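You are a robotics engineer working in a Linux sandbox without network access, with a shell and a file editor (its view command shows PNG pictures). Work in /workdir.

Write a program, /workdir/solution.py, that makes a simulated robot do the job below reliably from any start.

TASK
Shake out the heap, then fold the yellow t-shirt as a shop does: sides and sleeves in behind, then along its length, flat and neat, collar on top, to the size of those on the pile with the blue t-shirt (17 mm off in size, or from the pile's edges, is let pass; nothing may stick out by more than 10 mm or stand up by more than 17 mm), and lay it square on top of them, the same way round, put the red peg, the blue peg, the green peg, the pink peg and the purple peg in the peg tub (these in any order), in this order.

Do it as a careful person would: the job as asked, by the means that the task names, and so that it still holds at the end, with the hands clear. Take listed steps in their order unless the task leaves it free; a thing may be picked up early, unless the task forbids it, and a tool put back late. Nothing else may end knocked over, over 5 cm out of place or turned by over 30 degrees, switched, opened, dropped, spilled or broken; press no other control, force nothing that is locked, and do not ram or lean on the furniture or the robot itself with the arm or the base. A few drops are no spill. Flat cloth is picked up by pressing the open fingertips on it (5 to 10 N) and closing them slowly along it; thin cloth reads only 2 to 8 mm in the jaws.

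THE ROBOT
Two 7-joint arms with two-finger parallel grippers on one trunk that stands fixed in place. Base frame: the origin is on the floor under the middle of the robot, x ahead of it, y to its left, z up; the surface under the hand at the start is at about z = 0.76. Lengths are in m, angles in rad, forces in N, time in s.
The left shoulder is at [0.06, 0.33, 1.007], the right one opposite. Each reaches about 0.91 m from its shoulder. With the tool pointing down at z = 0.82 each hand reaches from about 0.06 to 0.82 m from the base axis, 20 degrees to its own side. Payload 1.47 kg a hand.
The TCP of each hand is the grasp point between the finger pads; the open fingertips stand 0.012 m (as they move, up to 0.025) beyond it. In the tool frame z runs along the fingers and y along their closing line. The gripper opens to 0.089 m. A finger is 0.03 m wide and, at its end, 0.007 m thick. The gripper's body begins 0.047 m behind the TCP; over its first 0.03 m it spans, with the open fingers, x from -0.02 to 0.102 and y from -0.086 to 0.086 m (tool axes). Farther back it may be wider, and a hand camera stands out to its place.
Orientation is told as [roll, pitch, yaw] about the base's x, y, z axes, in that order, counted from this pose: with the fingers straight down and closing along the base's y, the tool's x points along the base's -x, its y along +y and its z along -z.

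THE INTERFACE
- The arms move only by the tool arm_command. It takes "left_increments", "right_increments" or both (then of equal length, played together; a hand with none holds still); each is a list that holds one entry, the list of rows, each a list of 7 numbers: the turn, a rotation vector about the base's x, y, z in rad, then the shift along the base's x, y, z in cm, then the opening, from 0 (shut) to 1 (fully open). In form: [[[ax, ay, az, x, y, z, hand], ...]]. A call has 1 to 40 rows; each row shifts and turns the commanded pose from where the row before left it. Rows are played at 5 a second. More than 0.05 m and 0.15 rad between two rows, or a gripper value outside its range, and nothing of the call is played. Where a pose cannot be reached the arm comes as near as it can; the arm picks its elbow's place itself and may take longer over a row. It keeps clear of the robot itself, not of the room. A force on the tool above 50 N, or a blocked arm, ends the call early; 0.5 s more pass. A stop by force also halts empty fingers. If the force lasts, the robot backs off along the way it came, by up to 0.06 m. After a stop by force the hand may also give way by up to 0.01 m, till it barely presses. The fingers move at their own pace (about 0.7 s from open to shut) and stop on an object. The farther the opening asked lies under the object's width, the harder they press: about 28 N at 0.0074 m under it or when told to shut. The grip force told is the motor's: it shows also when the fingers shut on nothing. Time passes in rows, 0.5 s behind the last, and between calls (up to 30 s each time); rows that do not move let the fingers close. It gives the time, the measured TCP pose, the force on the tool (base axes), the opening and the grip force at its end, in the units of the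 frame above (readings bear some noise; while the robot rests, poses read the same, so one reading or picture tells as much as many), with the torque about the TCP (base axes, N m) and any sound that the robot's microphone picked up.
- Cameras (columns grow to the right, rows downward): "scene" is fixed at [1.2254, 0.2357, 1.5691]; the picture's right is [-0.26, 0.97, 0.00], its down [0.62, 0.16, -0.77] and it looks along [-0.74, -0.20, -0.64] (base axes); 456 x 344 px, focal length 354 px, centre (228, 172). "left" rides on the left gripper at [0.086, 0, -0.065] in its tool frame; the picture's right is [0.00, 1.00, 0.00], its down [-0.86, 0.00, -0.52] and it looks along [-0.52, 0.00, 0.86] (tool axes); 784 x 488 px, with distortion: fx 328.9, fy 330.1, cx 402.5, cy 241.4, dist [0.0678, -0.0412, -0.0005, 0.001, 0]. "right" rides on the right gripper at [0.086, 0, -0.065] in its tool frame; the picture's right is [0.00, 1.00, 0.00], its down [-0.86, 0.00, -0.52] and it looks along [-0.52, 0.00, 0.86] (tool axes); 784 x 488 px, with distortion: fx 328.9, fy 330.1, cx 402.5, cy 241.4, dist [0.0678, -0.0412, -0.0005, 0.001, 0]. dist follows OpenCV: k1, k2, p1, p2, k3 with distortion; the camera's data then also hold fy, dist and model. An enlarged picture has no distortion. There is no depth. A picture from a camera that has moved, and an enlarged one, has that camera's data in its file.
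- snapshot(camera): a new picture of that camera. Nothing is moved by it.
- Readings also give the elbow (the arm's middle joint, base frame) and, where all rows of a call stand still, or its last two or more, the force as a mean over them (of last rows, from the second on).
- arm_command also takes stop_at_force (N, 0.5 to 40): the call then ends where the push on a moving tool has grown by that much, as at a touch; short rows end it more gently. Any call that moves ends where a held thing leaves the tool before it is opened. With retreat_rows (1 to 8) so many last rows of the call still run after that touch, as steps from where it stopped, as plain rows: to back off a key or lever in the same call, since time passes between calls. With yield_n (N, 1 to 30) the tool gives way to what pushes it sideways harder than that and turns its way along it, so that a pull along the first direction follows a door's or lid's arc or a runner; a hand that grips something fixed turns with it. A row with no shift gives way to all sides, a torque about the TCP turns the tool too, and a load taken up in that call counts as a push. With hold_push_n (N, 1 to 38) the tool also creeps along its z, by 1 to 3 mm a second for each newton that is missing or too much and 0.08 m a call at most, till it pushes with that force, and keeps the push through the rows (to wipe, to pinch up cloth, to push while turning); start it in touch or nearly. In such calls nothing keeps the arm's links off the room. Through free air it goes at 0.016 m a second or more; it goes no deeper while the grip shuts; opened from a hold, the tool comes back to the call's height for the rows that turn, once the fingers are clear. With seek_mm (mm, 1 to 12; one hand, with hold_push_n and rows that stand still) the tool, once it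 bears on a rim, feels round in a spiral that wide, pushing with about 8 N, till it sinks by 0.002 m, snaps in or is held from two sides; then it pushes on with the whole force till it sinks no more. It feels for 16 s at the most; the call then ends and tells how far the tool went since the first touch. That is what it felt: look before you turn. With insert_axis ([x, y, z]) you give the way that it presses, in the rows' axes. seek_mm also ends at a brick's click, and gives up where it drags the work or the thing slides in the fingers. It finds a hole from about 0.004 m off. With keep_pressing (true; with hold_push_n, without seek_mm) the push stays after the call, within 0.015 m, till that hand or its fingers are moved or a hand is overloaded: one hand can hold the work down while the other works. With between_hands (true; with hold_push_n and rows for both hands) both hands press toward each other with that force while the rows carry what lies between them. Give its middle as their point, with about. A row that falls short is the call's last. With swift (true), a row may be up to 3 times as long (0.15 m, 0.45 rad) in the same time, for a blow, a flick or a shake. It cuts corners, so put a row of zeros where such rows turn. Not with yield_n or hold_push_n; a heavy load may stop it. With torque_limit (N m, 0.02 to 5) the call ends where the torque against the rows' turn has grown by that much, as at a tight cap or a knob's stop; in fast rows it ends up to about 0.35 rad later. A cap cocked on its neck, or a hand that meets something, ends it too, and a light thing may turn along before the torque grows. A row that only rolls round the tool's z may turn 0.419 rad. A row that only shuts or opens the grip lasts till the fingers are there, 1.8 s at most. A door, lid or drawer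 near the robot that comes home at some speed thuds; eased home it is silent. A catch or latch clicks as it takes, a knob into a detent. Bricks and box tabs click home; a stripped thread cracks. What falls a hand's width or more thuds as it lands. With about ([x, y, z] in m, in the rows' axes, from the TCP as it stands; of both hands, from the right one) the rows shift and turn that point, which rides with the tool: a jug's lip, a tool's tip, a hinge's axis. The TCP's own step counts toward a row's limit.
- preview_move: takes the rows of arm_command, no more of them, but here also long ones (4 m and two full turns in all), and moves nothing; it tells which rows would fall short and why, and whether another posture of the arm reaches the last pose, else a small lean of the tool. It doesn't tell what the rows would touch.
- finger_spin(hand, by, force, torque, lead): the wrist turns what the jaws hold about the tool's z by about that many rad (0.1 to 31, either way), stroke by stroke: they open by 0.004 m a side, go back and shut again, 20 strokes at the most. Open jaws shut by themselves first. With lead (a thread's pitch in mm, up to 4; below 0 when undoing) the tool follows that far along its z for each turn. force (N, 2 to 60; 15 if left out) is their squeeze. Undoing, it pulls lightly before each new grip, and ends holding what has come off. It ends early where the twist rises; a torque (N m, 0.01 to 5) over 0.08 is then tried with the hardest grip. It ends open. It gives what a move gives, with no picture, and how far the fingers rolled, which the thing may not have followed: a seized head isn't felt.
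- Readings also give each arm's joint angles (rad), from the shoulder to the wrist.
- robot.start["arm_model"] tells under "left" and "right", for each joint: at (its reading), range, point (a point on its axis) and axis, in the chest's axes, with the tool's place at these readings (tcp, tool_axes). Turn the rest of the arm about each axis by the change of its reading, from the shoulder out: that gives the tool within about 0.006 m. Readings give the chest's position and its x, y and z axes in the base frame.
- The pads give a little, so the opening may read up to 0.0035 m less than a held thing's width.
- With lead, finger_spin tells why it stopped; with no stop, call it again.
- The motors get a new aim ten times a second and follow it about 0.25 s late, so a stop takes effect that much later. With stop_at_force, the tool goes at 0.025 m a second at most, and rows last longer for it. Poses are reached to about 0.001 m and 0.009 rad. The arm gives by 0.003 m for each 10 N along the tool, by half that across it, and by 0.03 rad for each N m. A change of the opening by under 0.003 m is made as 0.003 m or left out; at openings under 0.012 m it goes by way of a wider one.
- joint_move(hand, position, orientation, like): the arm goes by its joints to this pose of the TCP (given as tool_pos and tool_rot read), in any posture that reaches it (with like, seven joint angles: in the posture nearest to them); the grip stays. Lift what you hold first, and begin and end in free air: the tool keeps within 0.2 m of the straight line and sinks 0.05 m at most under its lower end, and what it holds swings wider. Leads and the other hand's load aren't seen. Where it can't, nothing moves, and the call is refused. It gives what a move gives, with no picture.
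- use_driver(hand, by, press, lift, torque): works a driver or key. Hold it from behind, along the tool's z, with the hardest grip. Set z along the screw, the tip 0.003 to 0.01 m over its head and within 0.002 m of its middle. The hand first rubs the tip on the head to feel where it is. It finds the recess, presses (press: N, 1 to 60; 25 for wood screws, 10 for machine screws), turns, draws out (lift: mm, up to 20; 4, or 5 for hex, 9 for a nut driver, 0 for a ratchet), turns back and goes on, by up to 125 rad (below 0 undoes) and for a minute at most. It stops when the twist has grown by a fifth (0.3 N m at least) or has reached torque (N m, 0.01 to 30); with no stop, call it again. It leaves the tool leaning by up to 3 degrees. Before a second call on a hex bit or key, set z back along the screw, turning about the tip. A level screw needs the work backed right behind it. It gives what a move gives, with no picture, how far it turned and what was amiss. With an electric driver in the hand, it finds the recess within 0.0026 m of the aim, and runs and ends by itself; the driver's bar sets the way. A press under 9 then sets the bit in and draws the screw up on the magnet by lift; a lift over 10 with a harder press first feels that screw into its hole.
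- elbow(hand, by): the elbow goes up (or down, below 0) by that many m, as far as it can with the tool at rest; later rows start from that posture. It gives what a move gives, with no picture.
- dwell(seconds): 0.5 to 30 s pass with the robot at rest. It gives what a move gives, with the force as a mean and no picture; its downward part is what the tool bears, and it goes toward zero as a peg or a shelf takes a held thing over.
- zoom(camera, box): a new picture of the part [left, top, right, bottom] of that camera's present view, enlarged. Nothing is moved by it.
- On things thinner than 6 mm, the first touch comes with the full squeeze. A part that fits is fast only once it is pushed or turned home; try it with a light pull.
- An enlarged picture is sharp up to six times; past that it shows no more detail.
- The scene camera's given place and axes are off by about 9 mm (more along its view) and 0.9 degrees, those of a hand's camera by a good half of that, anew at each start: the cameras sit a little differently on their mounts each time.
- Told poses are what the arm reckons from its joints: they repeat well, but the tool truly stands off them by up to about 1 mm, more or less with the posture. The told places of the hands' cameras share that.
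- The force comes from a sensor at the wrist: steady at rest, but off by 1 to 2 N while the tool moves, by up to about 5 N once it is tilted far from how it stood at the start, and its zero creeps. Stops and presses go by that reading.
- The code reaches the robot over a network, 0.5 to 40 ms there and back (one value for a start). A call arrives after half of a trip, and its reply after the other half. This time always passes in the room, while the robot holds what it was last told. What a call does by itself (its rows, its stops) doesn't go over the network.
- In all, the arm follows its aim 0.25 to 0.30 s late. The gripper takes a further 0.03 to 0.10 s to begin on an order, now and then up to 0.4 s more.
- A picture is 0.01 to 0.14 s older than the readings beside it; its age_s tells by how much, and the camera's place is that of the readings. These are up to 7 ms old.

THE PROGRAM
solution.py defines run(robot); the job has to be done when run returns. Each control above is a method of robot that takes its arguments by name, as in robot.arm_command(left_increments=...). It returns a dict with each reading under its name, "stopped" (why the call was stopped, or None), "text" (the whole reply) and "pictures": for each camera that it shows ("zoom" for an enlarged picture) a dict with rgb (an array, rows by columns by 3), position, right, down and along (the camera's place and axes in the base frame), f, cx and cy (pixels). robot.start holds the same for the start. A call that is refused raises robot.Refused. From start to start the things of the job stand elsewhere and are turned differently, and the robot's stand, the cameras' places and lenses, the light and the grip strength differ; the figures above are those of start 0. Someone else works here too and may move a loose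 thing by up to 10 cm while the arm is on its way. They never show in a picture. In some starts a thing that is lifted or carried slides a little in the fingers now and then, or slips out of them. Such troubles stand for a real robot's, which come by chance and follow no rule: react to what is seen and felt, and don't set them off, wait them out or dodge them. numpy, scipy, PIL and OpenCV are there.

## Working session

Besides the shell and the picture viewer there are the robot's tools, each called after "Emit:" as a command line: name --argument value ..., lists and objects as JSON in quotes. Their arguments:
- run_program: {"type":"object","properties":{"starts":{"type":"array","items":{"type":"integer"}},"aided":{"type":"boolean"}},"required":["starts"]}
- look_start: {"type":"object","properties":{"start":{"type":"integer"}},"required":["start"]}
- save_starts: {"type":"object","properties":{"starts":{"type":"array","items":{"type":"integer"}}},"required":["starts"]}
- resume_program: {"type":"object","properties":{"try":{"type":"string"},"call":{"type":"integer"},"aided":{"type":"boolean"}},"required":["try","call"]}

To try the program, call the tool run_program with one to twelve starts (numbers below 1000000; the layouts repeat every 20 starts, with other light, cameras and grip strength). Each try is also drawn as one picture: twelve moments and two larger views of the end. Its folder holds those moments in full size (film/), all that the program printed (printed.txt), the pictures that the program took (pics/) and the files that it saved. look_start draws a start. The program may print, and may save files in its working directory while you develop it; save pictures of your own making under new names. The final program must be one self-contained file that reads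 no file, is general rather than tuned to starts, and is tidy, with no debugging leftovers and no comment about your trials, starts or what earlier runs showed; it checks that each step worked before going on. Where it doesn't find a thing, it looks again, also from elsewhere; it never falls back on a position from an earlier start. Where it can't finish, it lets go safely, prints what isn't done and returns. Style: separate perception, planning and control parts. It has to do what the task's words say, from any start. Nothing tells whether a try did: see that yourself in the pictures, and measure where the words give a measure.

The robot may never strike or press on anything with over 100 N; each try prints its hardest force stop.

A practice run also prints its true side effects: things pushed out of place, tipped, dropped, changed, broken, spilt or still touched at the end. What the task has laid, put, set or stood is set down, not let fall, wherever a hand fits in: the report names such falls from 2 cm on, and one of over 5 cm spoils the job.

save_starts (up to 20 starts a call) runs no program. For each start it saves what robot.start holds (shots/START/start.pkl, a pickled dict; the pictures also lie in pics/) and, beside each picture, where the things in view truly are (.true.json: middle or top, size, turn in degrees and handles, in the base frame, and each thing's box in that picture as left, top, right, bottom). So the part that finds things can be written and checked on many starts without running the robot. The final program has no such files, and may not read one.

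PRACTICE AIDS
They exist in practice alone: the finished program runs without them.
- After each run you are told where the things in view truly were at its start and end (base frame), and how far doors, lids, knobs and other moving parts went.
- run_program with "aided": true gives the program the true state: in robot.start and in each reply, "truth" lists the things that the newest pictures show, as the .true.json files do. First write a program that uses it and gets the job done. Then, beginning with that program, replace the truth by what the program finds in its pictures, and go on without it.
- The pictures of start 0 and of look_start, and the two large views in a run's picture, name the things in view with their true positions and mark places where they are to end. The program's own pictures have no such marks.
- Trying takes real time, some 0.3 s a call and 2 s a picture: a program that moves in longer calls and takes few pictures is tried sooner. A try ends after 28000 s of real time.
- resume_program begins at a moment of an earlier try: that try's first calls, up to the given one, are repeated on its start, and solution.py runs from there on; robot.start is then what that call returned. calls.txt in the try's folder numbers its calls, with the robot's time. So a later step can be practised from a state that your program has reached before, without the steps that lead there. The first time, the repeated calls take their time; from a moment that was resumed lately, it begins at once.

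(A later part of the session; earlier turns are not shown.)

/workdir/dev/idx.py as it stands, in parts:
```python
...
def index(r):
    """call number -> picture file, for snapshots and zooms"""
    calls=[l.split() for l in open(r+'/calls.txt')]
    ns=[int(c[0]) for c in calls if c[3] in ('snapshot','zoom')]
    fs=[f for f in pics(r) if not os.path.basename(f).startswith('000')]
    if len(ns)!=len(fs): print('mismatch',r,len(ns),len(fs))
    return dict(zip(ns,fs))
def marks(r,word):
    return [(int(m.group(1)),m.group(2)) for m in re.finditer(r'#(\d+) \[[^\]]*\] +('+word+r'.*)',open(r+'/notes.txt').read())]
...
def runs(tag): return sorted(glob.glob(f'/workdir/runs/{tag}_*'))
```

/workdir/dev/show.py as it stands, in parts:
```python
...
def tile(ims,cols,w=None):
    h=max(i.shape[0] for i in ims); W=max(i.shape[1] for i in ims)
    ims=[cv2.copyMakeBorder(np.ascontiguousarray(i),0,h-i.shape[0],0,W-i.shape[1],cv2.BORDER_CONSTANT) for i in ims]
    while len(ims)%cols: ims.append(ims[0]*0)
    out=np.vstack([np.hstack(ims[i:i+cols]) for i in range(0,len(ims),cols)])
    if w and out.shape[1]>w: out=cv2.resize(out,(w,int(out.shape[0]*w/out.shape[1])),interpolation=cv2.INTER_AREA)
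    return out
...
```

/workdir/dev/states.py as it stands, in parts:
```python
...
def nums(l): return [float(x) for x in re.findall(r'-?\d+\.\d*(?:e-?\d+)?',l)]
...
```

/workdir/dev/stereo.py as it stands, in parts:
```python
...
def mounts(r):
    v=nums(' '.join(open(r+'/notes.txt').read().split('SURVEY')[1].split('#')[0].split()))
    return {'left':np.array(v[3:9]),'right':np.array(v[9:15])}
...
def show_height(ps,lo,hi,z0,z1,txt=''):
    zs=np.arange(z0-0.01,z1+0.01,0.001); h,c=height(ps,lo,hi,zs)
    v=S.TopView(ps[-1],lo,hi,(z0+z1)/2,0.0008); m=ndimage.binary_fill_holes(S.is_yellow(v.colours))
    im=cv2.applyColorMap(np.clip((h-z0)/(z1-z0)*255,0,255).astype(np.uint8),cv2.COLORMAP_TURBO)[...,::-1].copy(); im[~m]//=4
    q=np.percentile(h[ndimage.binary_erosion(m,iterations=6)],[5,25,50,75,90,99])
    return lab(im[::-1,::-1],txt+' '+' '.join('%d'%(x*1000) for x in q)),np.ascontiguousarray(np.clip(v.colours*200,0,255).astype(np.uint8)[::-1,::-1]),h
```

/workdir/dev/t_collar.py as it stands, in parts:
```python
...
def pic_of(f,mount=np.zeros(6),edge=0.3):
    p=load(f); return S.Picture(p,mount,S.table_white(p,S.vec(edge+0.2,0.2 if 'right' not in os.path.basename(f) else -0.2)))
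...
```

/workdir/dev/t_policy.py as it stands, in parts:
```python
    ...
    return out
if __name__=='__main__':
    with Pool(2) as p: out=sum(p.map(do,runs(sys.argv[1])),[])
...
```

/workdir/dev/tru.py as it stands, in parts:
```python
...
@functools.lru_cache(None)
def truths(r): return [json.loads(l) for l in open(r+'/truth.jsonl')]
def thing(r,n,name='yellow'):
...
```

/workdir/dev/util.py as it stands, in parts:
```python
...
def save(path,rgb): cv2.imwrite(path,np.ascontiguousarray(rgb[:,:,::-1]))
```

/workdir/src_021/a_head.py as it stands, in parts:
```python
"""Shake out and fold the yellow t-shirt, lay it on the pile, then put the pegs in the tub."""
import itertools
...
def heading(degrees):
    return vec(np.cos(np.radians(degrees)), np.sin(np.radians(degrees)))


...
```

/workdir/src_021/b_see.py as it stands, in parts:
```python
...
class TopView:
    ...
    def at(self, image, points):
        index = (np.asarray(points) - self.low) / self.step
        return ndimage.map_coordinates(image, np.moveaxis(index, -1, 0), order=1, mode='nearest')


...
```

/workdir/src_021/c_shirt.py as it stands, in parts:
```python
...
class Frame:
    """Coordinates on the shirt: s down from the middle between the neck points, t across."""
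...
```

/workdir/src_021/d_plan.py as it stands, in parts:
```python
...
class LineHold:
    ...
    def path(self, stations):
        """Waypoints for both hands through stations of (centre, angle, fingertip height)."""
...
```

View /tmp/a.png

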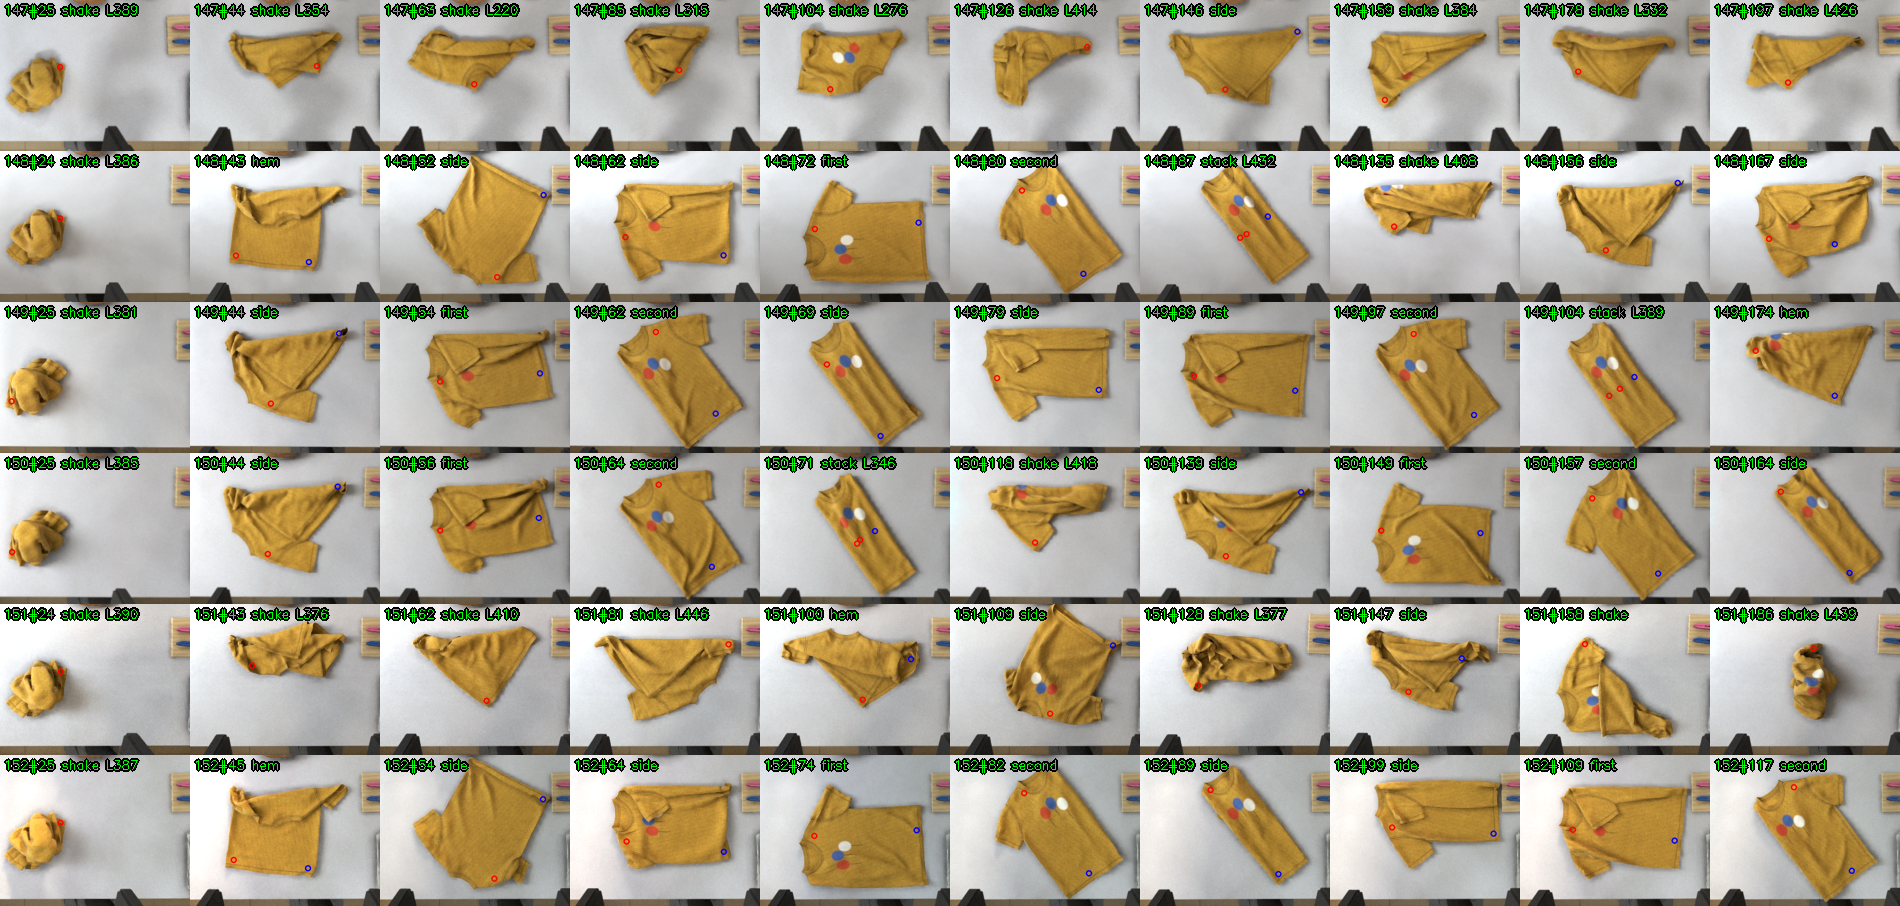

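```bash
cd /workdir && rm -f /tmp/a.png && python3 dev/states.py 021 10 153 154 155 156 157 158 2>&1 | tail -3; for d in runs/021_start*; do echo "== $d"; grep -E "strip|half|MISFIT|PILE|tauten|TROUBLE|PAT |TAKE stack" $d/notes.txt | cut -c1-230; done
```

```text
== runs/021_start147
== runs/021_start148
#80 [193s r1633]    half True 0.0011 length 0.4396 folds [0.0848 0.0879] want [0.0855 0.0855] waver 0.0018
#87 [211s r1843]    strip 0.4418 0.1695 [0.1598 0.1591 0.1658] [0.1711 0.1711] 0.0029 0.0011
#91 [215s r1853] PILE [ 0.453  -0.2266] 2.1546 0.2281 0.1898 0.8004 {'inset': 0.027, 'pitch': 0, 'time': 560, 'again': 370, 'shoulder': 0.018, 'hem': 0.018, 'back': 0.13, 'over': 0.012}
#93 [230s r2024] TAKE stack [0.5124 0.1784] [0.5751 0.1016] span 0.0991 gaps 0.0066 0.007
#98 [235s r2109]    tauten 0.1985 [-0.0967  0.2429  0.6436  0.8961]
#114 [258s r2383] MISFIT [0.0038 0.0103 0.0011 0.0086]
#187 [456s r3938]    half False 0.0072 length 0.3735 folds [0.0743 0.0349] want [0.0855 0.0855] waver 0.0054
== runs/021_start149
#62 [133s r1204]    half True 0.0011 length 0.4316 folds [0.0791 0.0911] want [0.0848 0.0848] waver 0.0026
#69 [152s r1312]    strip 0.4443 0.1869 [0.1741 0.1671 0.1749] [0.1697 0.1697] 0.0122 -0.0046
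#97 [242s r2104]    half True 0.0012 length 0.4327 folds [0.0851 0.0853] want [0.0848 0.0848] waver 0.0071
#104 [261s r2305]    strip 0.4406 0.1802 [0.1684 0.1701 0.1722] [0.1697 0.1697] 0.0063 -0.0014
#108 [264s r2312] PILE [ 0.4451 -0.2161] -2.7793 0.2254 0.1871 0.8026 {'inset': 0.027, 'pitch': 0, 'time': 560, 'again': 370, 'shoulder': 0.018, 'hem': 0.018, 'back': 0.13, 'over': 0.012}
#110 [278s r2470] TAKE stack [0.476  0.2401] [0.5429 0.1498] span 0.1124 gaps 0.0072 0.0085
#115 [284s r2567]    tauten -0.3762 [0.2072 0.3656 0.7756 1.3257]
#131 [306s r2816] MISFIT [0.0019 0.0078 0.0107 0.0109]
#133 [311s r2845] PAT 0.07 0.06 [ 0.4859 -0.2782  0.8135]
#136 [315s r2883] PAT 0.07 -0.06 [ 0.4904 -0.1585  0.8122]
#139 [320s r2921] PAT 0.12 0.0 [ 0.4393 -0.2153  0.8109]
#142 [325s r2956] PAT 0.2 -0.05 [ 0.3616 -0.1616  0.8117]
#145 [329s r2992] PAT 0.2 0.05 [ 0.3556 -0.2613  0.8123]
#202 [483s r4196]    half True 0.0015 length 0.4275 folds [0.0948 0.0799] want [0.0888 0.0848] waver 0.0062
#209 [502s r4295]    strip 0.4359 0.1807 [0.1758 0.1664 0.168 ] [0.1777 0.1697] 0.0054 0.0037
#213 [506s r4302] PILE [ 0.445  -0.2163] -3.1141 0.2252 0.1876 0.8026 {'inset': 0.027, 'pitch': 25, 'time': 560, 'again': 370, 'shoulder': 0.01, 'hem': 0.018, 'back': 0.13, 'over': 0.0}
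#215 [520s r4394] TAKE stack [0.4681 0.2302] [0.5354 0.1468] span 0.1071 gaps 0.0072 0.0079
#221 [527s r4465]    tauten -0.3914 [0.0021 0.113  0.1805 0.1519 0.3299]
#239 [552s r4654] MISFIT [0.0033 0.0094 0.0113 0.0164]
== runs/021_start150
#64 [140s r1294]    half True 0.0009 length 0.4209 folds [0.0871 0.0741] want [0.0885 0.0765] waver 0.0023
#71 [159s r1409]    strip 0.4352 0.1675 [0.1627 0.1571 0.1513] [0.177 0.153] 0.0026 -0.001
#75 [163s r1416] PILE [ 0.448  -0.2077] -1.1227 0.2242 0.1871 0.8067 {'inset': 0.036, 'pitch': 0, 'time': 560, 'again': 370, 'shoulder': 0.01, 'hem': 0.034, 'back': 0.15, 'over': 0.012}
#77 [178s r1577] TAKE stack [0.4871 0.2125] [0.5321 0.1484] span 0.0784 gaps 0.0069 0.0069
#81 [183s r1638]    tauten -0.0099 [0.3296 0.706  2.2212]
#97 [206s r1848] MISFIT [ 0.009   0.0092  0.001  -0.0041]
#157 [357s r3258]    half True 0.0019 length 0.428 folds [0.0939 0.0835] want [0.0885 0.0765] waver 0.0022
#164 [375s r3367]    strip 0.4349 0.1642 [0.1581 0.1512 0.146 ] [0.177 0.153] 0.0031 -0.0031
#205 [488s r4145]    half True 0.0009 length 0.4353 folds [0.1031 0.0812] want [0.0885 0.0765] waver 0.0023
#213 [512s r4302]    half True 0.0014 length 0.4324 folds [0.0959 0.0824] want [0.0885 0.0765] waver 0.0024
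#220 [531s r4419]    strip 0.4436 0.1739 [0.1675 0.1551 0.1462] [0.177 0.153] 0.0037 -0.0007
#224 [535s r4427] PILE [ 0.4492 -0.2071] -1.6449 0.225 0.1875 0.8067 {'inset': 0.027, 'pitch': 25, 'time': 560, 'again': 370, 'shoulder': 0.01, 'hem': 0.034, 'back': 0.15, 'over': 0.0}
#226 [548s r4529] TAKE stack [0.4754 0.2313] [0.5323 0.1545] span 0.0956 gaps 0.0076 0.0073
#231 [554s r4660]    tauten -0.0567 [0.3188 0.1448 0.6736 1.139 ]
#249 [580s r4811] MISFIT [0.0099 0.007  0.017  0.0123]
== runs/021_start151
#115 [272s r2427] TROUBLE the right hand fell short of its goal
#121 [280s r2516] TROUBLE in let_go the left hand fell short of its goal
#180 [419s r3625] TROUBLE the right hand missed the low end
#228 [542s r4388]    half True 0.0017 length 0.4333 folds [0.0961 0.0729] want [0.0889 0.0769] waver 0.0107
== runs/021_start152
#82 [204s r1726]    half True 0.0005 length 0.4384 folds [0.0893 0.0883] want [0.0847 0.0767] waver 0.0057
#89 [222s r1853]    strip 0.4439 0.1635 [0.1503 0.1496 0.1393] [0.1693 0.1533] 0.0084 0.0062
#117 [316s r2740]    half True 0.0008 length 0.4344 folds [0.0796 0.0728] want [0.0847 0.0767] waver 0.0029
#124 [333s r2874]    strip 0.4404 0.1592 [0.1536 0.1567 0.151 ] [0.1693 0.1533] 0.0036 -0.0056
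#128 [337s r2882] PILE [ 0.4344 -0.2   ] 1.3968 0.2257 0.1874 0.8112 {'inset': 0.036, 'pitch': 0, 'time': 560, 'again': 370, 'shoulder': 0.018, 'hem': 0.034, 'back': 0.15, 'over': 0.012}
#130 [352s r3053] TAKE stack [0.4875 0.2199] [0.5325 0.1576] span 0.0768 gaps 0.0088 0.008
#133 [356s r3107]    tauten -0.0266 [0.2319 0.8539]
#149 [378s r3308] MISFIT [ 0.0077  0.0134  0.0126 -0.002 ]
#151 [383s r3335] PAT 0.07 0.06 [ 0.4793 -0.2589  0.8115]
#154 [389s r3375] PAT 0.07 -0.06 [ 0.4767 -0.1387  0.8126]
#157 [395s r3422] PAT 0.12 0.0 [ 0.4279 -0.2     0.8125]
#160 [400s r3464] PAT 0.2 -0.05 [ 0.3478 -0.1521  0.8149]
#163 [405s r3503] PAT 0.2 0.05 [ 0.3505 -0.2513  0.8121]
== runs/021_start153
#62 [137s r1194]    half True 0.0009 length 0.4351 folds [0.0836 0.081 ] want [0.0851 0.0771] waver 0.0019
#69 [156s r1302]    strip 0.4453 0.1679 [0.1648 0.159  0.1593] [0.1701 0.1541] 0.0033 -0.0032
#73 [160s r1309] PILE [ 0.4446 -0.1838] 3.0428 0.2264 0.1875 0.8023 {'inset': 0.027, 'pitch': 25, 'time': 560, 'again': 370, 'shoulder': 0.018, 'hem': 0.034, 'back': 0.13, 'over': 0.012}
#75 [173s r1425] TAKE stack [0.4779 0.2305] [0.5359 0.1478] span 0.1009 gaps 0.0067 0.007
#79 [178s r1492]    tauten -0.073 [0.3051 0.6666 2.2883]
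#99 [210s r1751] MISFIT [ 0.0068  0.0038 -0.0024  0.0078]
== runs/021_start154
#163 [389s r3558] TROUBLE the right hand missed the low end
== runs/021_start155
#104 [256s r2325]    half True 0.0019 length 0.4248 folds [0.0831 0.0785] want [0.085 0.085] waver 0.0032
#112 [275s r2498]    strip 0.4394 0.1757 [0.1652 0.168  0.1711] [0.1701 0.1701] 0.0036 -0.0015
#116 [280s r2507] PILE [ 0.4485 -0.2093] 2.227 0.2271 0.1879 0.8047 {'inset': 0.027, 'pitch': 25, 'time': 560, 'again': 370, 'shoulder': 0.018, 'hem': 0.018, 'back': 0.13, 'over': 0.0}
#118 [293s r2667] TAKE stack [0.5152 0.1768] [0.5831 0.0907] span 0.1096 gaps 0.0068 0.0071
#124 [301s r2759]    tauten 0.0905 [0.1331 0.0916 0.3017 0.7377 1.6136]
#132 [313s r2918] TROUBLE the right hand fell short of its goal
#133 [317s r2977] TROUBLE in let_go stopped in row 15 (right hand): the held thing left the tool; the commanded pose is now the measured one
#177 [425s r3739]    half True 0.0019 length 0.4289 folds [0.0888 0.0897] want [0.085 0.085] waver 0.0024
#184 [444s r3852]    strip 0.4364 0.1733 [0.1637 0.1591 0.1698] [0.1701 0.1701] 0.0044 -0.0024
#188 [448s r3860] PILE [ 0.4483 -0.2094] 2.1383 0.2271 0.1886 0.8047 {'inset': 0.027, 'pitch': 25, 'time': 560, 'again': 370, 'shoulder': 0.018, 'hem': 0.018, 'back': 0.13, 'over': 0.0}
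#190 [462s r3974] TAKE stack [0.5147 0.1766] [0.576 0.096] span 0.1013 gaps 0.0082 0.0065
#196 [469s r4039]    tauten 0.0651 [0.0813 0.0451 0.3446 0.7621 1.315 ]
#214 [495s r4206] MISFIT [0.0039 0.01   0.0052 0.0139]
== runs/021_start156
#190 [449s r3757]    half False 0.0032 length 0.4328 folds [0.0966 0.0982] want [0.085 0.085] waver 0.0043
#208 [501s r4086]    half True 0.0011 length 0.4376 folds [0.0922 0.0931] want [0.085 0.085] waver 0.0029
#215 [518s r4188]    strip 0.4411 0.1692 [0.1633 0.16   0.1579] [0.17 0.17] 0.0032 -0.0017
#219 [522s r4195] PILE [ 0.4399 -0.2023] -0.2228 0.2259 0.1873 0.8038 {'inset': 0.036, 'pitch': 0, 'time': 560, 'again': 370, 'shoulder': 0.018, 'hem': 0.018, 'back': 0.13, 'over': 0.0}
#221 [538s r4331] TAKE stack [0.5249 0.1684] [0.5737 0.1053] span 0.0798 gaps 0.0076 0.0072
#226 [543s r4400]    tauten -0.1313 [-0.0444  0.2571  0.6439  1.564 ]
#242 [565s r4566] MISFIT [0.0014 0.0132 0.0028 0.0128]
== runs/021_start157
#62 [134s r1215]    half True 0.0013 length 0.4255 folds [0.091  0.0792] want [0.0851 0.0851] waver 0.0056
#69 [152s r1361]    strip 0.4358 0.1872 [0.1571 0.1634 0.1779] [0.1703 0.1703] 0.0058 0.0036
#73 [156s r1368] PILE [ 0.4408 -0.2034] 5.3144 0.2266 0.1883 0.8092 {'inset': 0.027, 'pitch': 25, 'time': 560, 'again': 370, 'shoulder': 0.018, 'hem': 0.018, 'back': 0.15, 'over': 0.012}
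#75 [169s r1501] TAKE stack [0.4745 0.2176] [0.5413 0.1344] span 0.1067 gaps 0.0068 0.0059
#80 [175s r1585]    tauten -0.0236 [-0.1873  0.2822  0.2405  0.9544]
#102 [209s r1852] MISFIT [0.009  0.0135 0.0157 0.0068]
#160 [364s r3195]    half True 0.0013 length 0.4246 folds [0.0883 0.0853] want [0.0891 0.0771] waver 0.0016
#167 [382s r3305]    strip 0.4324 0.1694 [0.1631 0.1496 0.1368] [0.1783 0.1543] 0.0036 0.0046
#205 [498s r4121]    half True 0.0008 length 0.427 folds [0.1018 0.0777] want [0.0891 0.0771] waver 0.0042
#212 [517s r4248]    strip 0.4299 0.1612 [0.1543 0.1558 0.1448] [0.1783 0.1543] 0.0044 -0.0102
== runs/021_start158
#95 [219s r1998]    half True 0.0027 length 0.3982 folds [0.0743 0.0603] want [0.0858 0.0858] waver 0.0119
#103 [242s r2224]    half True 0.0011 length 0.4226 folds [0.0885 0.0825] want [0.0858 0.0858] waver 0.0019
#110 [259s r2371]    strip 0.4348 0.174 [0.1619 0.1629 0.1693] [0.1715 0.1715] 0.0043 0.0047
#114 [263s r2378] PILE [ 0.4385 -0.2043] 3.0424 0.2286 0.1892 0.8013 {'inset': 0.036, 'pitch': 25, 'time': 560, 'again': 370, 'shoulder': 0.018, 'hem': 0.018, 'back': 0.15, 'over': 0.0}
#116 [277s r2542] TAKE stack [0.5249 0.1761] [0.5763 0.1102] span 0.0836 gaps 0.0069 0.0069
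#121 [284s r2635]    tauten -0.1381 [0.0919 0.0572 0.2984 1.0521]
#141 [311s r2894] MISFIT [0.0095 0.0073 0.0007 0.016 ]
#209 [518s r4695]    half True 0.001 length 0.4305 folds [0.1082 0.0823] want [0.0898 0.0858] waver 0.0024
#217 [541s r4796]    half True 0.0015 length 0.4301 folds [0.0972 0.0887] want [0.0898 0.0858] waver 0.0014
#224 [560s r4866]    strip 0.4373 0.1685 [0.1601 0.1626 0.1651] [0.1795 0.1715] 0.0027 -0.0084
#228 [564s r4874] PILE [ 0.4387 -0.2043] 2.9548 0.2281 0.1889 0.8013 {'inset': 0.036, 'pitch': 0, 'time': 560, 'again': 370, 'shoulder': 0.01, 'hem': 0.018, 'back': 0.15, 'over': 0.0}
#230 [583s r4989] TAKE stack [0.5201 0.1827] [0.5717 0.1176] span 0.083 gaps 0.0071 0.0071
#235 [589s r5029]    tauten -0.0576 [-0.0231  0.269   0.6282  1.2405]
#251 [610s r5135] MISFIT [0.0102 0.0064 0.007  0.0045]
#253 [614s r5151] PAT 0.07 0.06 [ 0.4864 -0.2618  0.8137]
#256 [619s r5173] PAT 0.07 -0.06 [ 0.4803 -0.1419  0.812 ]
#259 [624s r5192] PAT 0.12 0.0 [ 0.4342 -0.2044  0.8125]
#262 [628s r5214] PAT 0.2 -0.05 [ 0.3511 -0.1582  0.8126]
#265 [634s r5240] PAT 0.2 0.05 [ 0.3567 -0.2577  0.8125]
```

View /tmp/a.png

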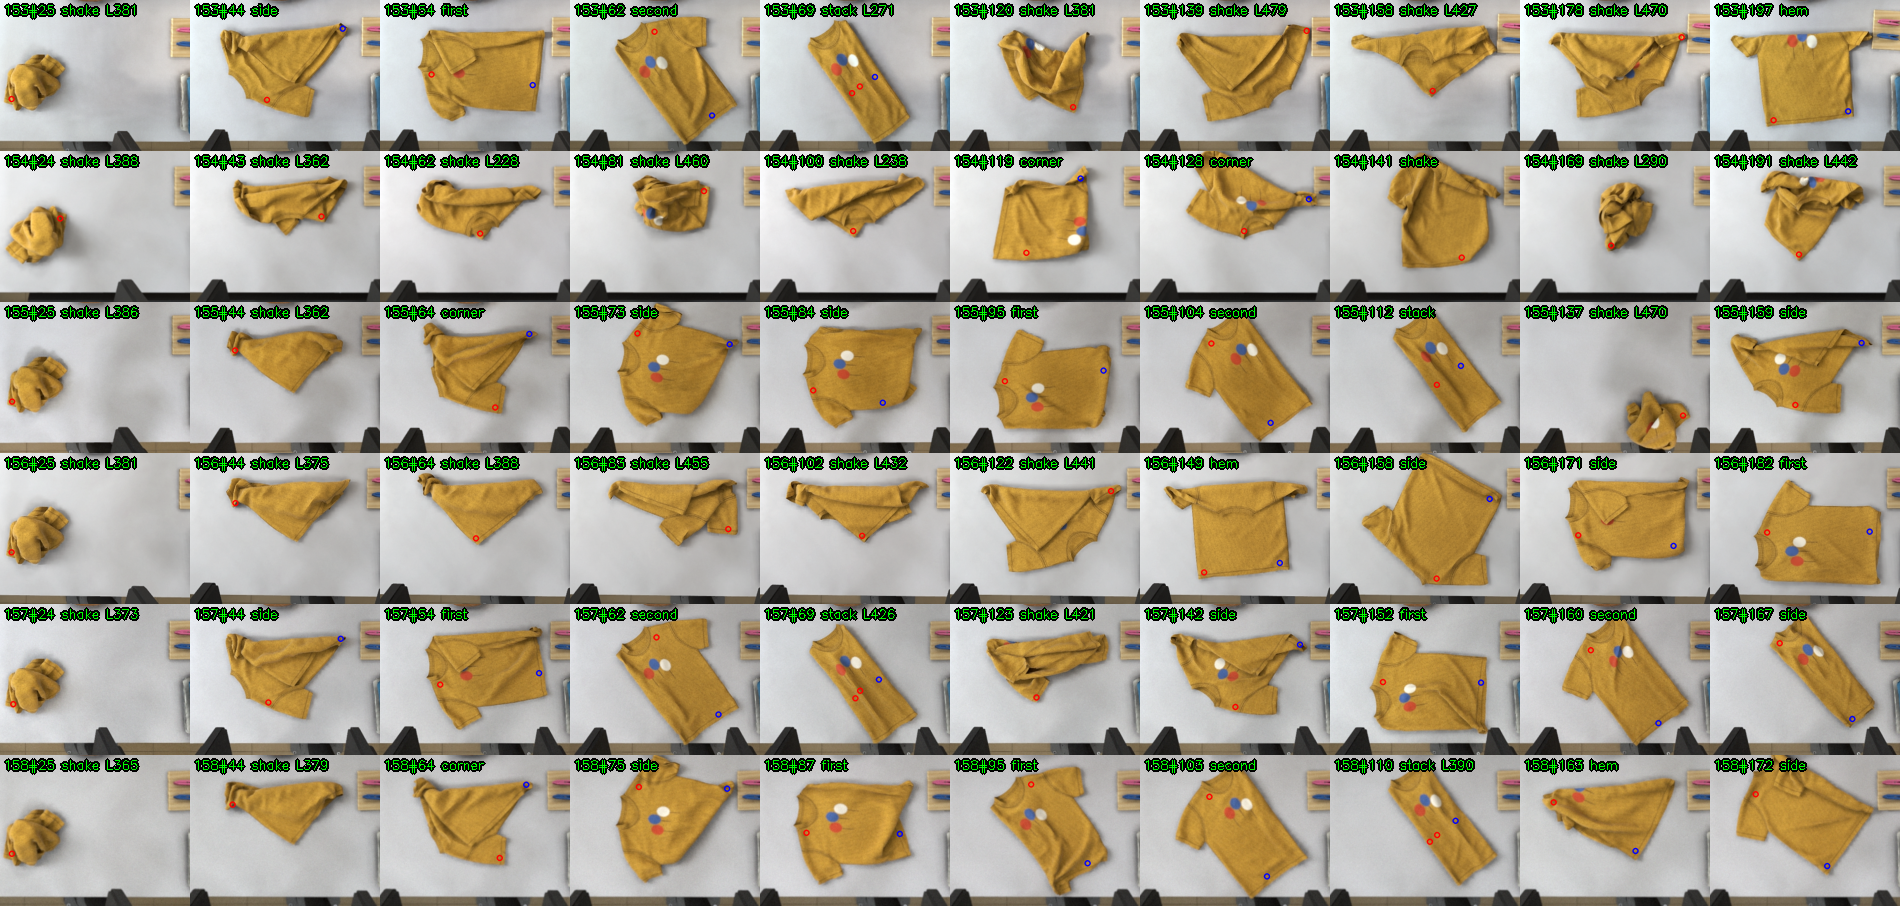

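```bash
cd /workdir && cat dev/tru.py; cat > dev/stacks.py <<'E'
import sys; sys.path.insert(0,'/workdir')
from dev.stereo import *
import pickle
def truths(r): return [json.loads(l) for l in open(r+'/truth.jsonl')] if os.path.exists(r+'/truth.jsonl') else []
def stacks(tag,word='MISFIT'):
    out=[]
    for r in runs(tag):
        M=mounts(r); piles=marks(r,'PILE'); ix=index(r); T=truths(r)
        for n,l in marks(r,word):
            pl=[p for p in piles if p[0]<n][-1][1]; v=nums(pl)
            ns=[k for k in ix if k<=n][-3:]
            ps=[pic_of(ix[k],M['right']) for k in ns]
            tr=[t for t in T if t['n']==ns[-1]]
            out.append(dict(r=r,n=n,ps=ps,centre=np.array(v[:2]),angle=v[2],length=v[3],width=v[4],top=v[5],var=pl[pl.index('{'):] if '{' in pl else '',mis=nums(l),truth={t['name']:t for t in tr[0]['truth']} if tr else {},files=[ix[k] for k in ns]))
    return out
if __name__=='__main__':
    ims=[]
    for s in stacks(sys.argv[1],*sys.argv[2:]):
        lo=s['centre']-(0.145,0.125); hi=s['centre']+(0.145,0.125)
        him,col,h=show_height(s['ps'],lo,hi,0.805,0.85,'')
        f=S.Frame(s['centre'],S.heading(s['angle']))
        for im in (col,him):
            q=[f.at(a*s['length']/2,b*s['width']/2) for a,b in ((1,1),(1,-1),(-1,-1),(-1,1))]
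            q=np.array([[(hi[1]-p[1])/0.0008,(hi[0]-p[0])/0.0008] for p in q]).round().astype(np.int32)
            cv2.polylines(im,[q],True,(255,255,255),1)
        ims+=[lab(col,f"{s['r'][-3:]}#{s['n']}"),him]
        y=s['truth'].get('yellow t-shirt',{}); b=s['truth'].get('folded blue t-shirt',{})
        print(s['r'][-3:],s['n'],s['var'][1:].replace("'time': 560, 'again': 370, ",''),'top',s['top'],s['mis']); print('    ',{k:v for k,v in y.items() if k not in('name','box')}); print('    ',{k:v for k,v in b.items() if k not in('name','box')})
    save('/tmp/a.png',tile(ims,6,1950))
E
rm -f /tmp/a.png; python3 dev/stacks.py 021
```

```text
import json,functools,numpy as np
@functools.lru_cache(None)
def truths(r): return [json.loads(l) for l in open(r+'/truth.jsonl')]
def thing(r,n,name='yellow'):
    for t in truths(r):
        if t['n']==n:
            for x in t['truth']:
                if name in x['name']: return x
148 114 'inset': 0.027, 'pitch': 0, 'shoulder': 0.018, 'hem': 0.018, 'back': 0.13, 'over': 0.012} top 0.8004 [0.0038, 0.0103, 0.0011, 0.0086]
     {'centre': [0.438, -0.224, 0.814], 'corners': [[0.33, -0.146, 0.814], [0.342, -0.318, 0.816], [0.554, -0.32, 0.812], [0.542, -0.122, 0.81]], 'top_z': 0.836, 'own_corners': [[0.496, -0.164, 0.81], [0.504, -0.263, 0.806], [0.501, -0.189, 0.806], [0.501, -0.246, 0.823]], 'lies_open': 0.31, 'neck': [0.564, -0.223, 0.802]}
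     {'centre': [0.448, -0.224, 0.791], 'size': [0.189, 0.229, 0.021], 'yaw': -87.0, 'tilt': 0, 'foot_top_z': [0.781, 0.802]}
149 131 'inset': 0.027, 'pitch': 0, 'shoulder': 0.018, 'hem': 0.018, 'back': 0.13, 'over': 0.012} top 0.8026 [0.0019, 0.0078, 0.0107, 0.0109]
     {'centre': [0.432, -0.22, 0.816], 'corners': [[0.328, -0.305, 0.814], [0.534, -0.321, 0.818], [0.542, -0.129, 0.8], [0.338, -0.121, 0.82]], 'top_z': 0.837, 'own_corners': [[0.521, -0.147, 0.803], [0.488, -0.284, 0.807], [0.504, -0.218, 0.813], [0.477, -0.226, 0.818]], 'lies_open': 0.3, 'neck': [0.55, -0.229, 0.803]}
     {'centre': [0.446, -0.218, 0.791], 'size': [0.189, 0.229, 0.021], 'yaw': -94.0, 'tilt': 0, 'foot_top_z': [0.781, 0.802]}
149 239 'inset': 0.027, 'pitch': 25, 'shoulder': 0.01, 'hem': 0.018, 'back': 0.13, 'over': 0.0} top 0.8026 [0.0033, 0.0094, 0.0113, 0.0164]
     {'centre': [0.433, -0.217, 0.815], 'corners': [[0.324, -0.302, 0.812], [0.545, -0.319, 0.81], [0.536, -0.108, 0.8], [0.346, -0.117, 0.825]], 'top_z': 0.839, 'own_corners': [[0.495, -0.159, 0.806], [0.475, -0.301, 0.82], [0.503, -0.201, 0.812], [0.512, -0.204, 0.804]], 'lies_open': 0.32, 'neck': [0.555, -0.232, 0.803]}
     {'centre': [0.446, -0.218, 0.791], 'size': [0.189, 0.229, 0.021], 'yaw': -94.0, 'tilt': 0, 'foot_top_z': [0.781, 0.802]}
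150 97 'inset': 0.036, 'pitch': 0, 'shoulder': 0.01, 'hem': 0.034, 'back': 0.15, 'over': 0.012} top 0.8067 [0.009, 0.0092, 0.001, -0.0041]
     {'centre': [0.436, -0.209, 0.814], 'corners': [[0.337, -0.124, 0.827], [0.33, -0.28, 0.818], [0.551, -0.305, 0.809], [0.551, -0.115, 0.808]], 'top_z': 0.834, 'own_corners': [[0.511, -0.175, 0.808], [0.5, -0.251, 0.811], [0.489, -0.175, 0.816], [0.476, -0.244, 0.814]], 'lies_open': 0.29, 'neck': [0.563, -0.211, 0.803]}
     {'centre': [0.451, -0.205, 0.791], 'size': [0.189, 0.229, 0.021], 'yaw': -92.0, 'tilt': 0, 'foot_top_z': [0.781, 0.802]}
150 249 'inset': 0.027, 'pitch': 25, 'shoulder': 0.01, 'hem': 0.034, 'back': 0.15, 'over': 0.0} top 0.8067 [0.0099, 0.007, 0.017, 0.0123]
     {'centre': [0.443, -0.205, 0.813], 'corners': [[0.337, -0.122, 0.815], [0.338, -0.286, 0.808], [0.542, -0.324, 0.801], [0.541, -0.095, 0.803]], 'top_z': 0.836, 'own_corners': [[0.517, -0.153, 0.809], [0.505, -0.243, 0.813], [0.533, -0.198, 0.803], [0.512, -0.222, 0.803]], 'lies_open': 0.32, 'neck': [0.563, -0.209, 0.803]}
     {'centre': [0.452, -0.205, 0.791], 'size': [0.189, 0.229, 0.021], 'yaw': -93.0, 'tilt': 0, 'foot_top_z': [0.781, 0.802]}
152 149 'inset': 0.036, 'pitch': 0, 'shoulder': 0.018, 'hem': 0.034, 'back': 0.15, 'over': 0.012} top 0.8112 [0.0077, 0.0134, 0.0126, -0.002]
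     {'centre': [0.421, -0.205, 0.817], 'corners': [[0.322, -0.127, 0.829], [0.317, -0.278, 0.829], [0.53, -0.295, 0.826], [0.531, -0.109, 0.804]], 'top_z': 0.841, 'own_corners': [[0.49, -0.166, 0.803], [0.465, -0.273, 0.814], [0.5, -0.198, 0.817], [0.491, -0.235, 0.802]], 'lies_open': 0.29, 'neck': [0.548, -0.208, 0.803]}
     {'centre': [0.436, -0.199, 0.791], 'size': [0.189, 0.229, 0.021], 'yaw': -89.0, 'tilt': 0, 'foot_top_z': [0.781, 0.802]}
153 99 'inset': 0.027, 'pitch': 25, 'shoulder': 0.018, 'hem': 0.034, 'back': 0.13, 'over': 0.012} top 0.8023 [0.0068, 0.0038, -0.0024, 0.0078]
     {'centre': [0.434, -0.183, 0.814], 'corners': [[0.326, -0.11, 0.826], [0.336, -0.274, 0.824], [0.548, -0.255, 0.814], [0.538, -0.083, 0.806]], 'top_z': 0.836, 'own_corners': [[0.515, -0.15, 0.806], [0.505, -0.231, 0.813], [0.491, -0.148, 0.816], [0.485, -0.217, 0.814]], 'lies_open': 0.29, 'neck': [0.552, -0.162, 0.803]}
     {'centre': [0.446, -0.185, 0.791], 'size': [0.189, 0.229, 0.021], 'yaw': -88.0, 'tilt': 0, 'foot_top_z': [0.781, 0.802]}
155 214 'inset': 0.027, 'pitch': 25, 'shoulder': 0.018, 'hem': 0.018, 'back': 0.13, 'over': 0.0} top 0.8047 [0.0039, 0.01, 0.0052, 0.0139]
     {'centre': [0.438, -0.208, 0.814], 'corners': [[0.327, -0.128, 0.827], [0.34, -0.298, 0.813], [0.559, -0.292, 0.818], [0.542, -0.099, 0.808]], 'top_z': 0.834, 'own_corners': [[0.505, -0.179, 0.816], [0.499, -0.259, 0.812], [0.507, -0.184, 0.815], [0.497, -0.23, 0.822]], 'lies_open': 0.31, 'neck': [0.559, -0.196, 0.803]}
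     {'centre': [0.451, -0.21, 0.791], 'size': [0.189, 0.229, 0.021], 'yaw': -89.0, 'tilt': 0, 'foot_top_z': [0.781, 0.802]}
156 242 'inset': 0.036, 'pitch': 0, 'shoulder': 0.018, 'hem': 0.018, 'back': 0.13, 'over': 0.0} top 0.8038 [0.0014, 0.0132, 0.0028, 0.0128]
     {'centre': [0.424, -0.2, 0.815], 'corners': [[0.319, -0.124, 0.819], [0.329, -0.288, 0.82], [0.53, -0.299, 0.808], [0.537, -0.107, 0.819]], 'top_z': 0.837, 'own_corners': [[0.491, -0.131, 0.806], [0.486, -0.26, 0.817], [0.479, -0.165, 0.806], [0.494, -0.231, 0.819]], 'lies_open': 0.3, 'neck': [0.547, -0.202, 0.803]}
     {'centre': [0.439, -0.205, 0.791], 'size': [0.189, 0.229, 0.021], 'yaw': -91.0, 'tilt': 0, 'foot_top_z': [0.781, 0.802]}
157 102 'inset': 0.027, 'pitch': 25, 'shoulder': 0.018, 'hem': 0.018, 'back': 0.15, 'over': 0.012} top 0.8092 [0.009, 0.0135, 0.0157, 0.0068]
     {'centre': [0.428, -0.204, 0.814], 'corners': [[0.322, -0.119, 0.814], [0.337, -0.298, 0.821], [0.542, -0.308, 0.8], [0.537, -0.099, 0.802]], 'top_z': 0.839, 'own_corners': [[0.482, -0.116, 0.808], [0.49, -0.262, 0.815], [0.5, -0.184, 0.818], [0.487, -0.197, 0.804]], 'lies_open': 0.33, 'neck': [0.559, -0.204, 0.802]}
     {'centre': [0.444, -0.203, 0.791], 'size': [0.189, 0.229, 0.021], 'yaw': -86.0, 'tilt': 0, 'foot_top_z': [0.781, 0.802]}
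158 141 'inset': 0.036, 'pitch': 25, 'shoulder': 0.018, 'hem': 0.018, 'back': 0.15, 'over': 0.0} top 0.8013 [0.0095, 0.0073, 0.0007, 0.016]
     {'centre': [0.43, -0.2, 0.814], 'corners': [[0.318, -0.127, 0.824], [0.335, -0.294, 0.818], [0.551, -0.282, 0.826], [0.531, -0.093, 0.798]], 'top_z': 0.834, 'own_corners': [[0.498, -0.146, 0.81], [0.497, -0.259, 0.81], [0.502, -0.176, 0.805], [0.497, -0.218, 0.816]], 'lies_open': 0.31, 'neck': [0.554, -0.19, 0.802]}
     {'centre': [0.439, -0.206, 0.791], 'size': [0.189, 0.229, 0.021], 'yaw': -88.0, 'tilt': 0, 'foot_top_z': [0.781, 0.802]}
158 251 'inset': 0.036, 'pitch': 0, 'shoulder': 0.01, 'hem': 0.018, 'back': 0.15, 'over': 0.0} top 0.8013 [0.0102, 0.0064, 0.007, 0.0045]
     {'centre': [0.43, -0.206, 0.815], 'corners': [[0.32, -0.125, 0.818], [0.332, -0.295, 0.821], [0.551, -0.292, 0.817], [0.543, -0.109, 0.813]], 'top_z': 0.836, 'own_corners': [[0.49, -0.15, 0.803], [0.497, -0.258, 0.81], [0.488, -0.179, 0.806], [0.494, -0.24, 0.814]], 'lies_open': 0.31, 'neck': [0.554, -0.194, 0.801]}
     {'centre': [0.437, -0.206, 0.791], 'size': [0.189, 0.229, 0.021], 'yaw': -88.0, 'tilt': 0, 'foot_top_z': [0.781, 0.802]}
```

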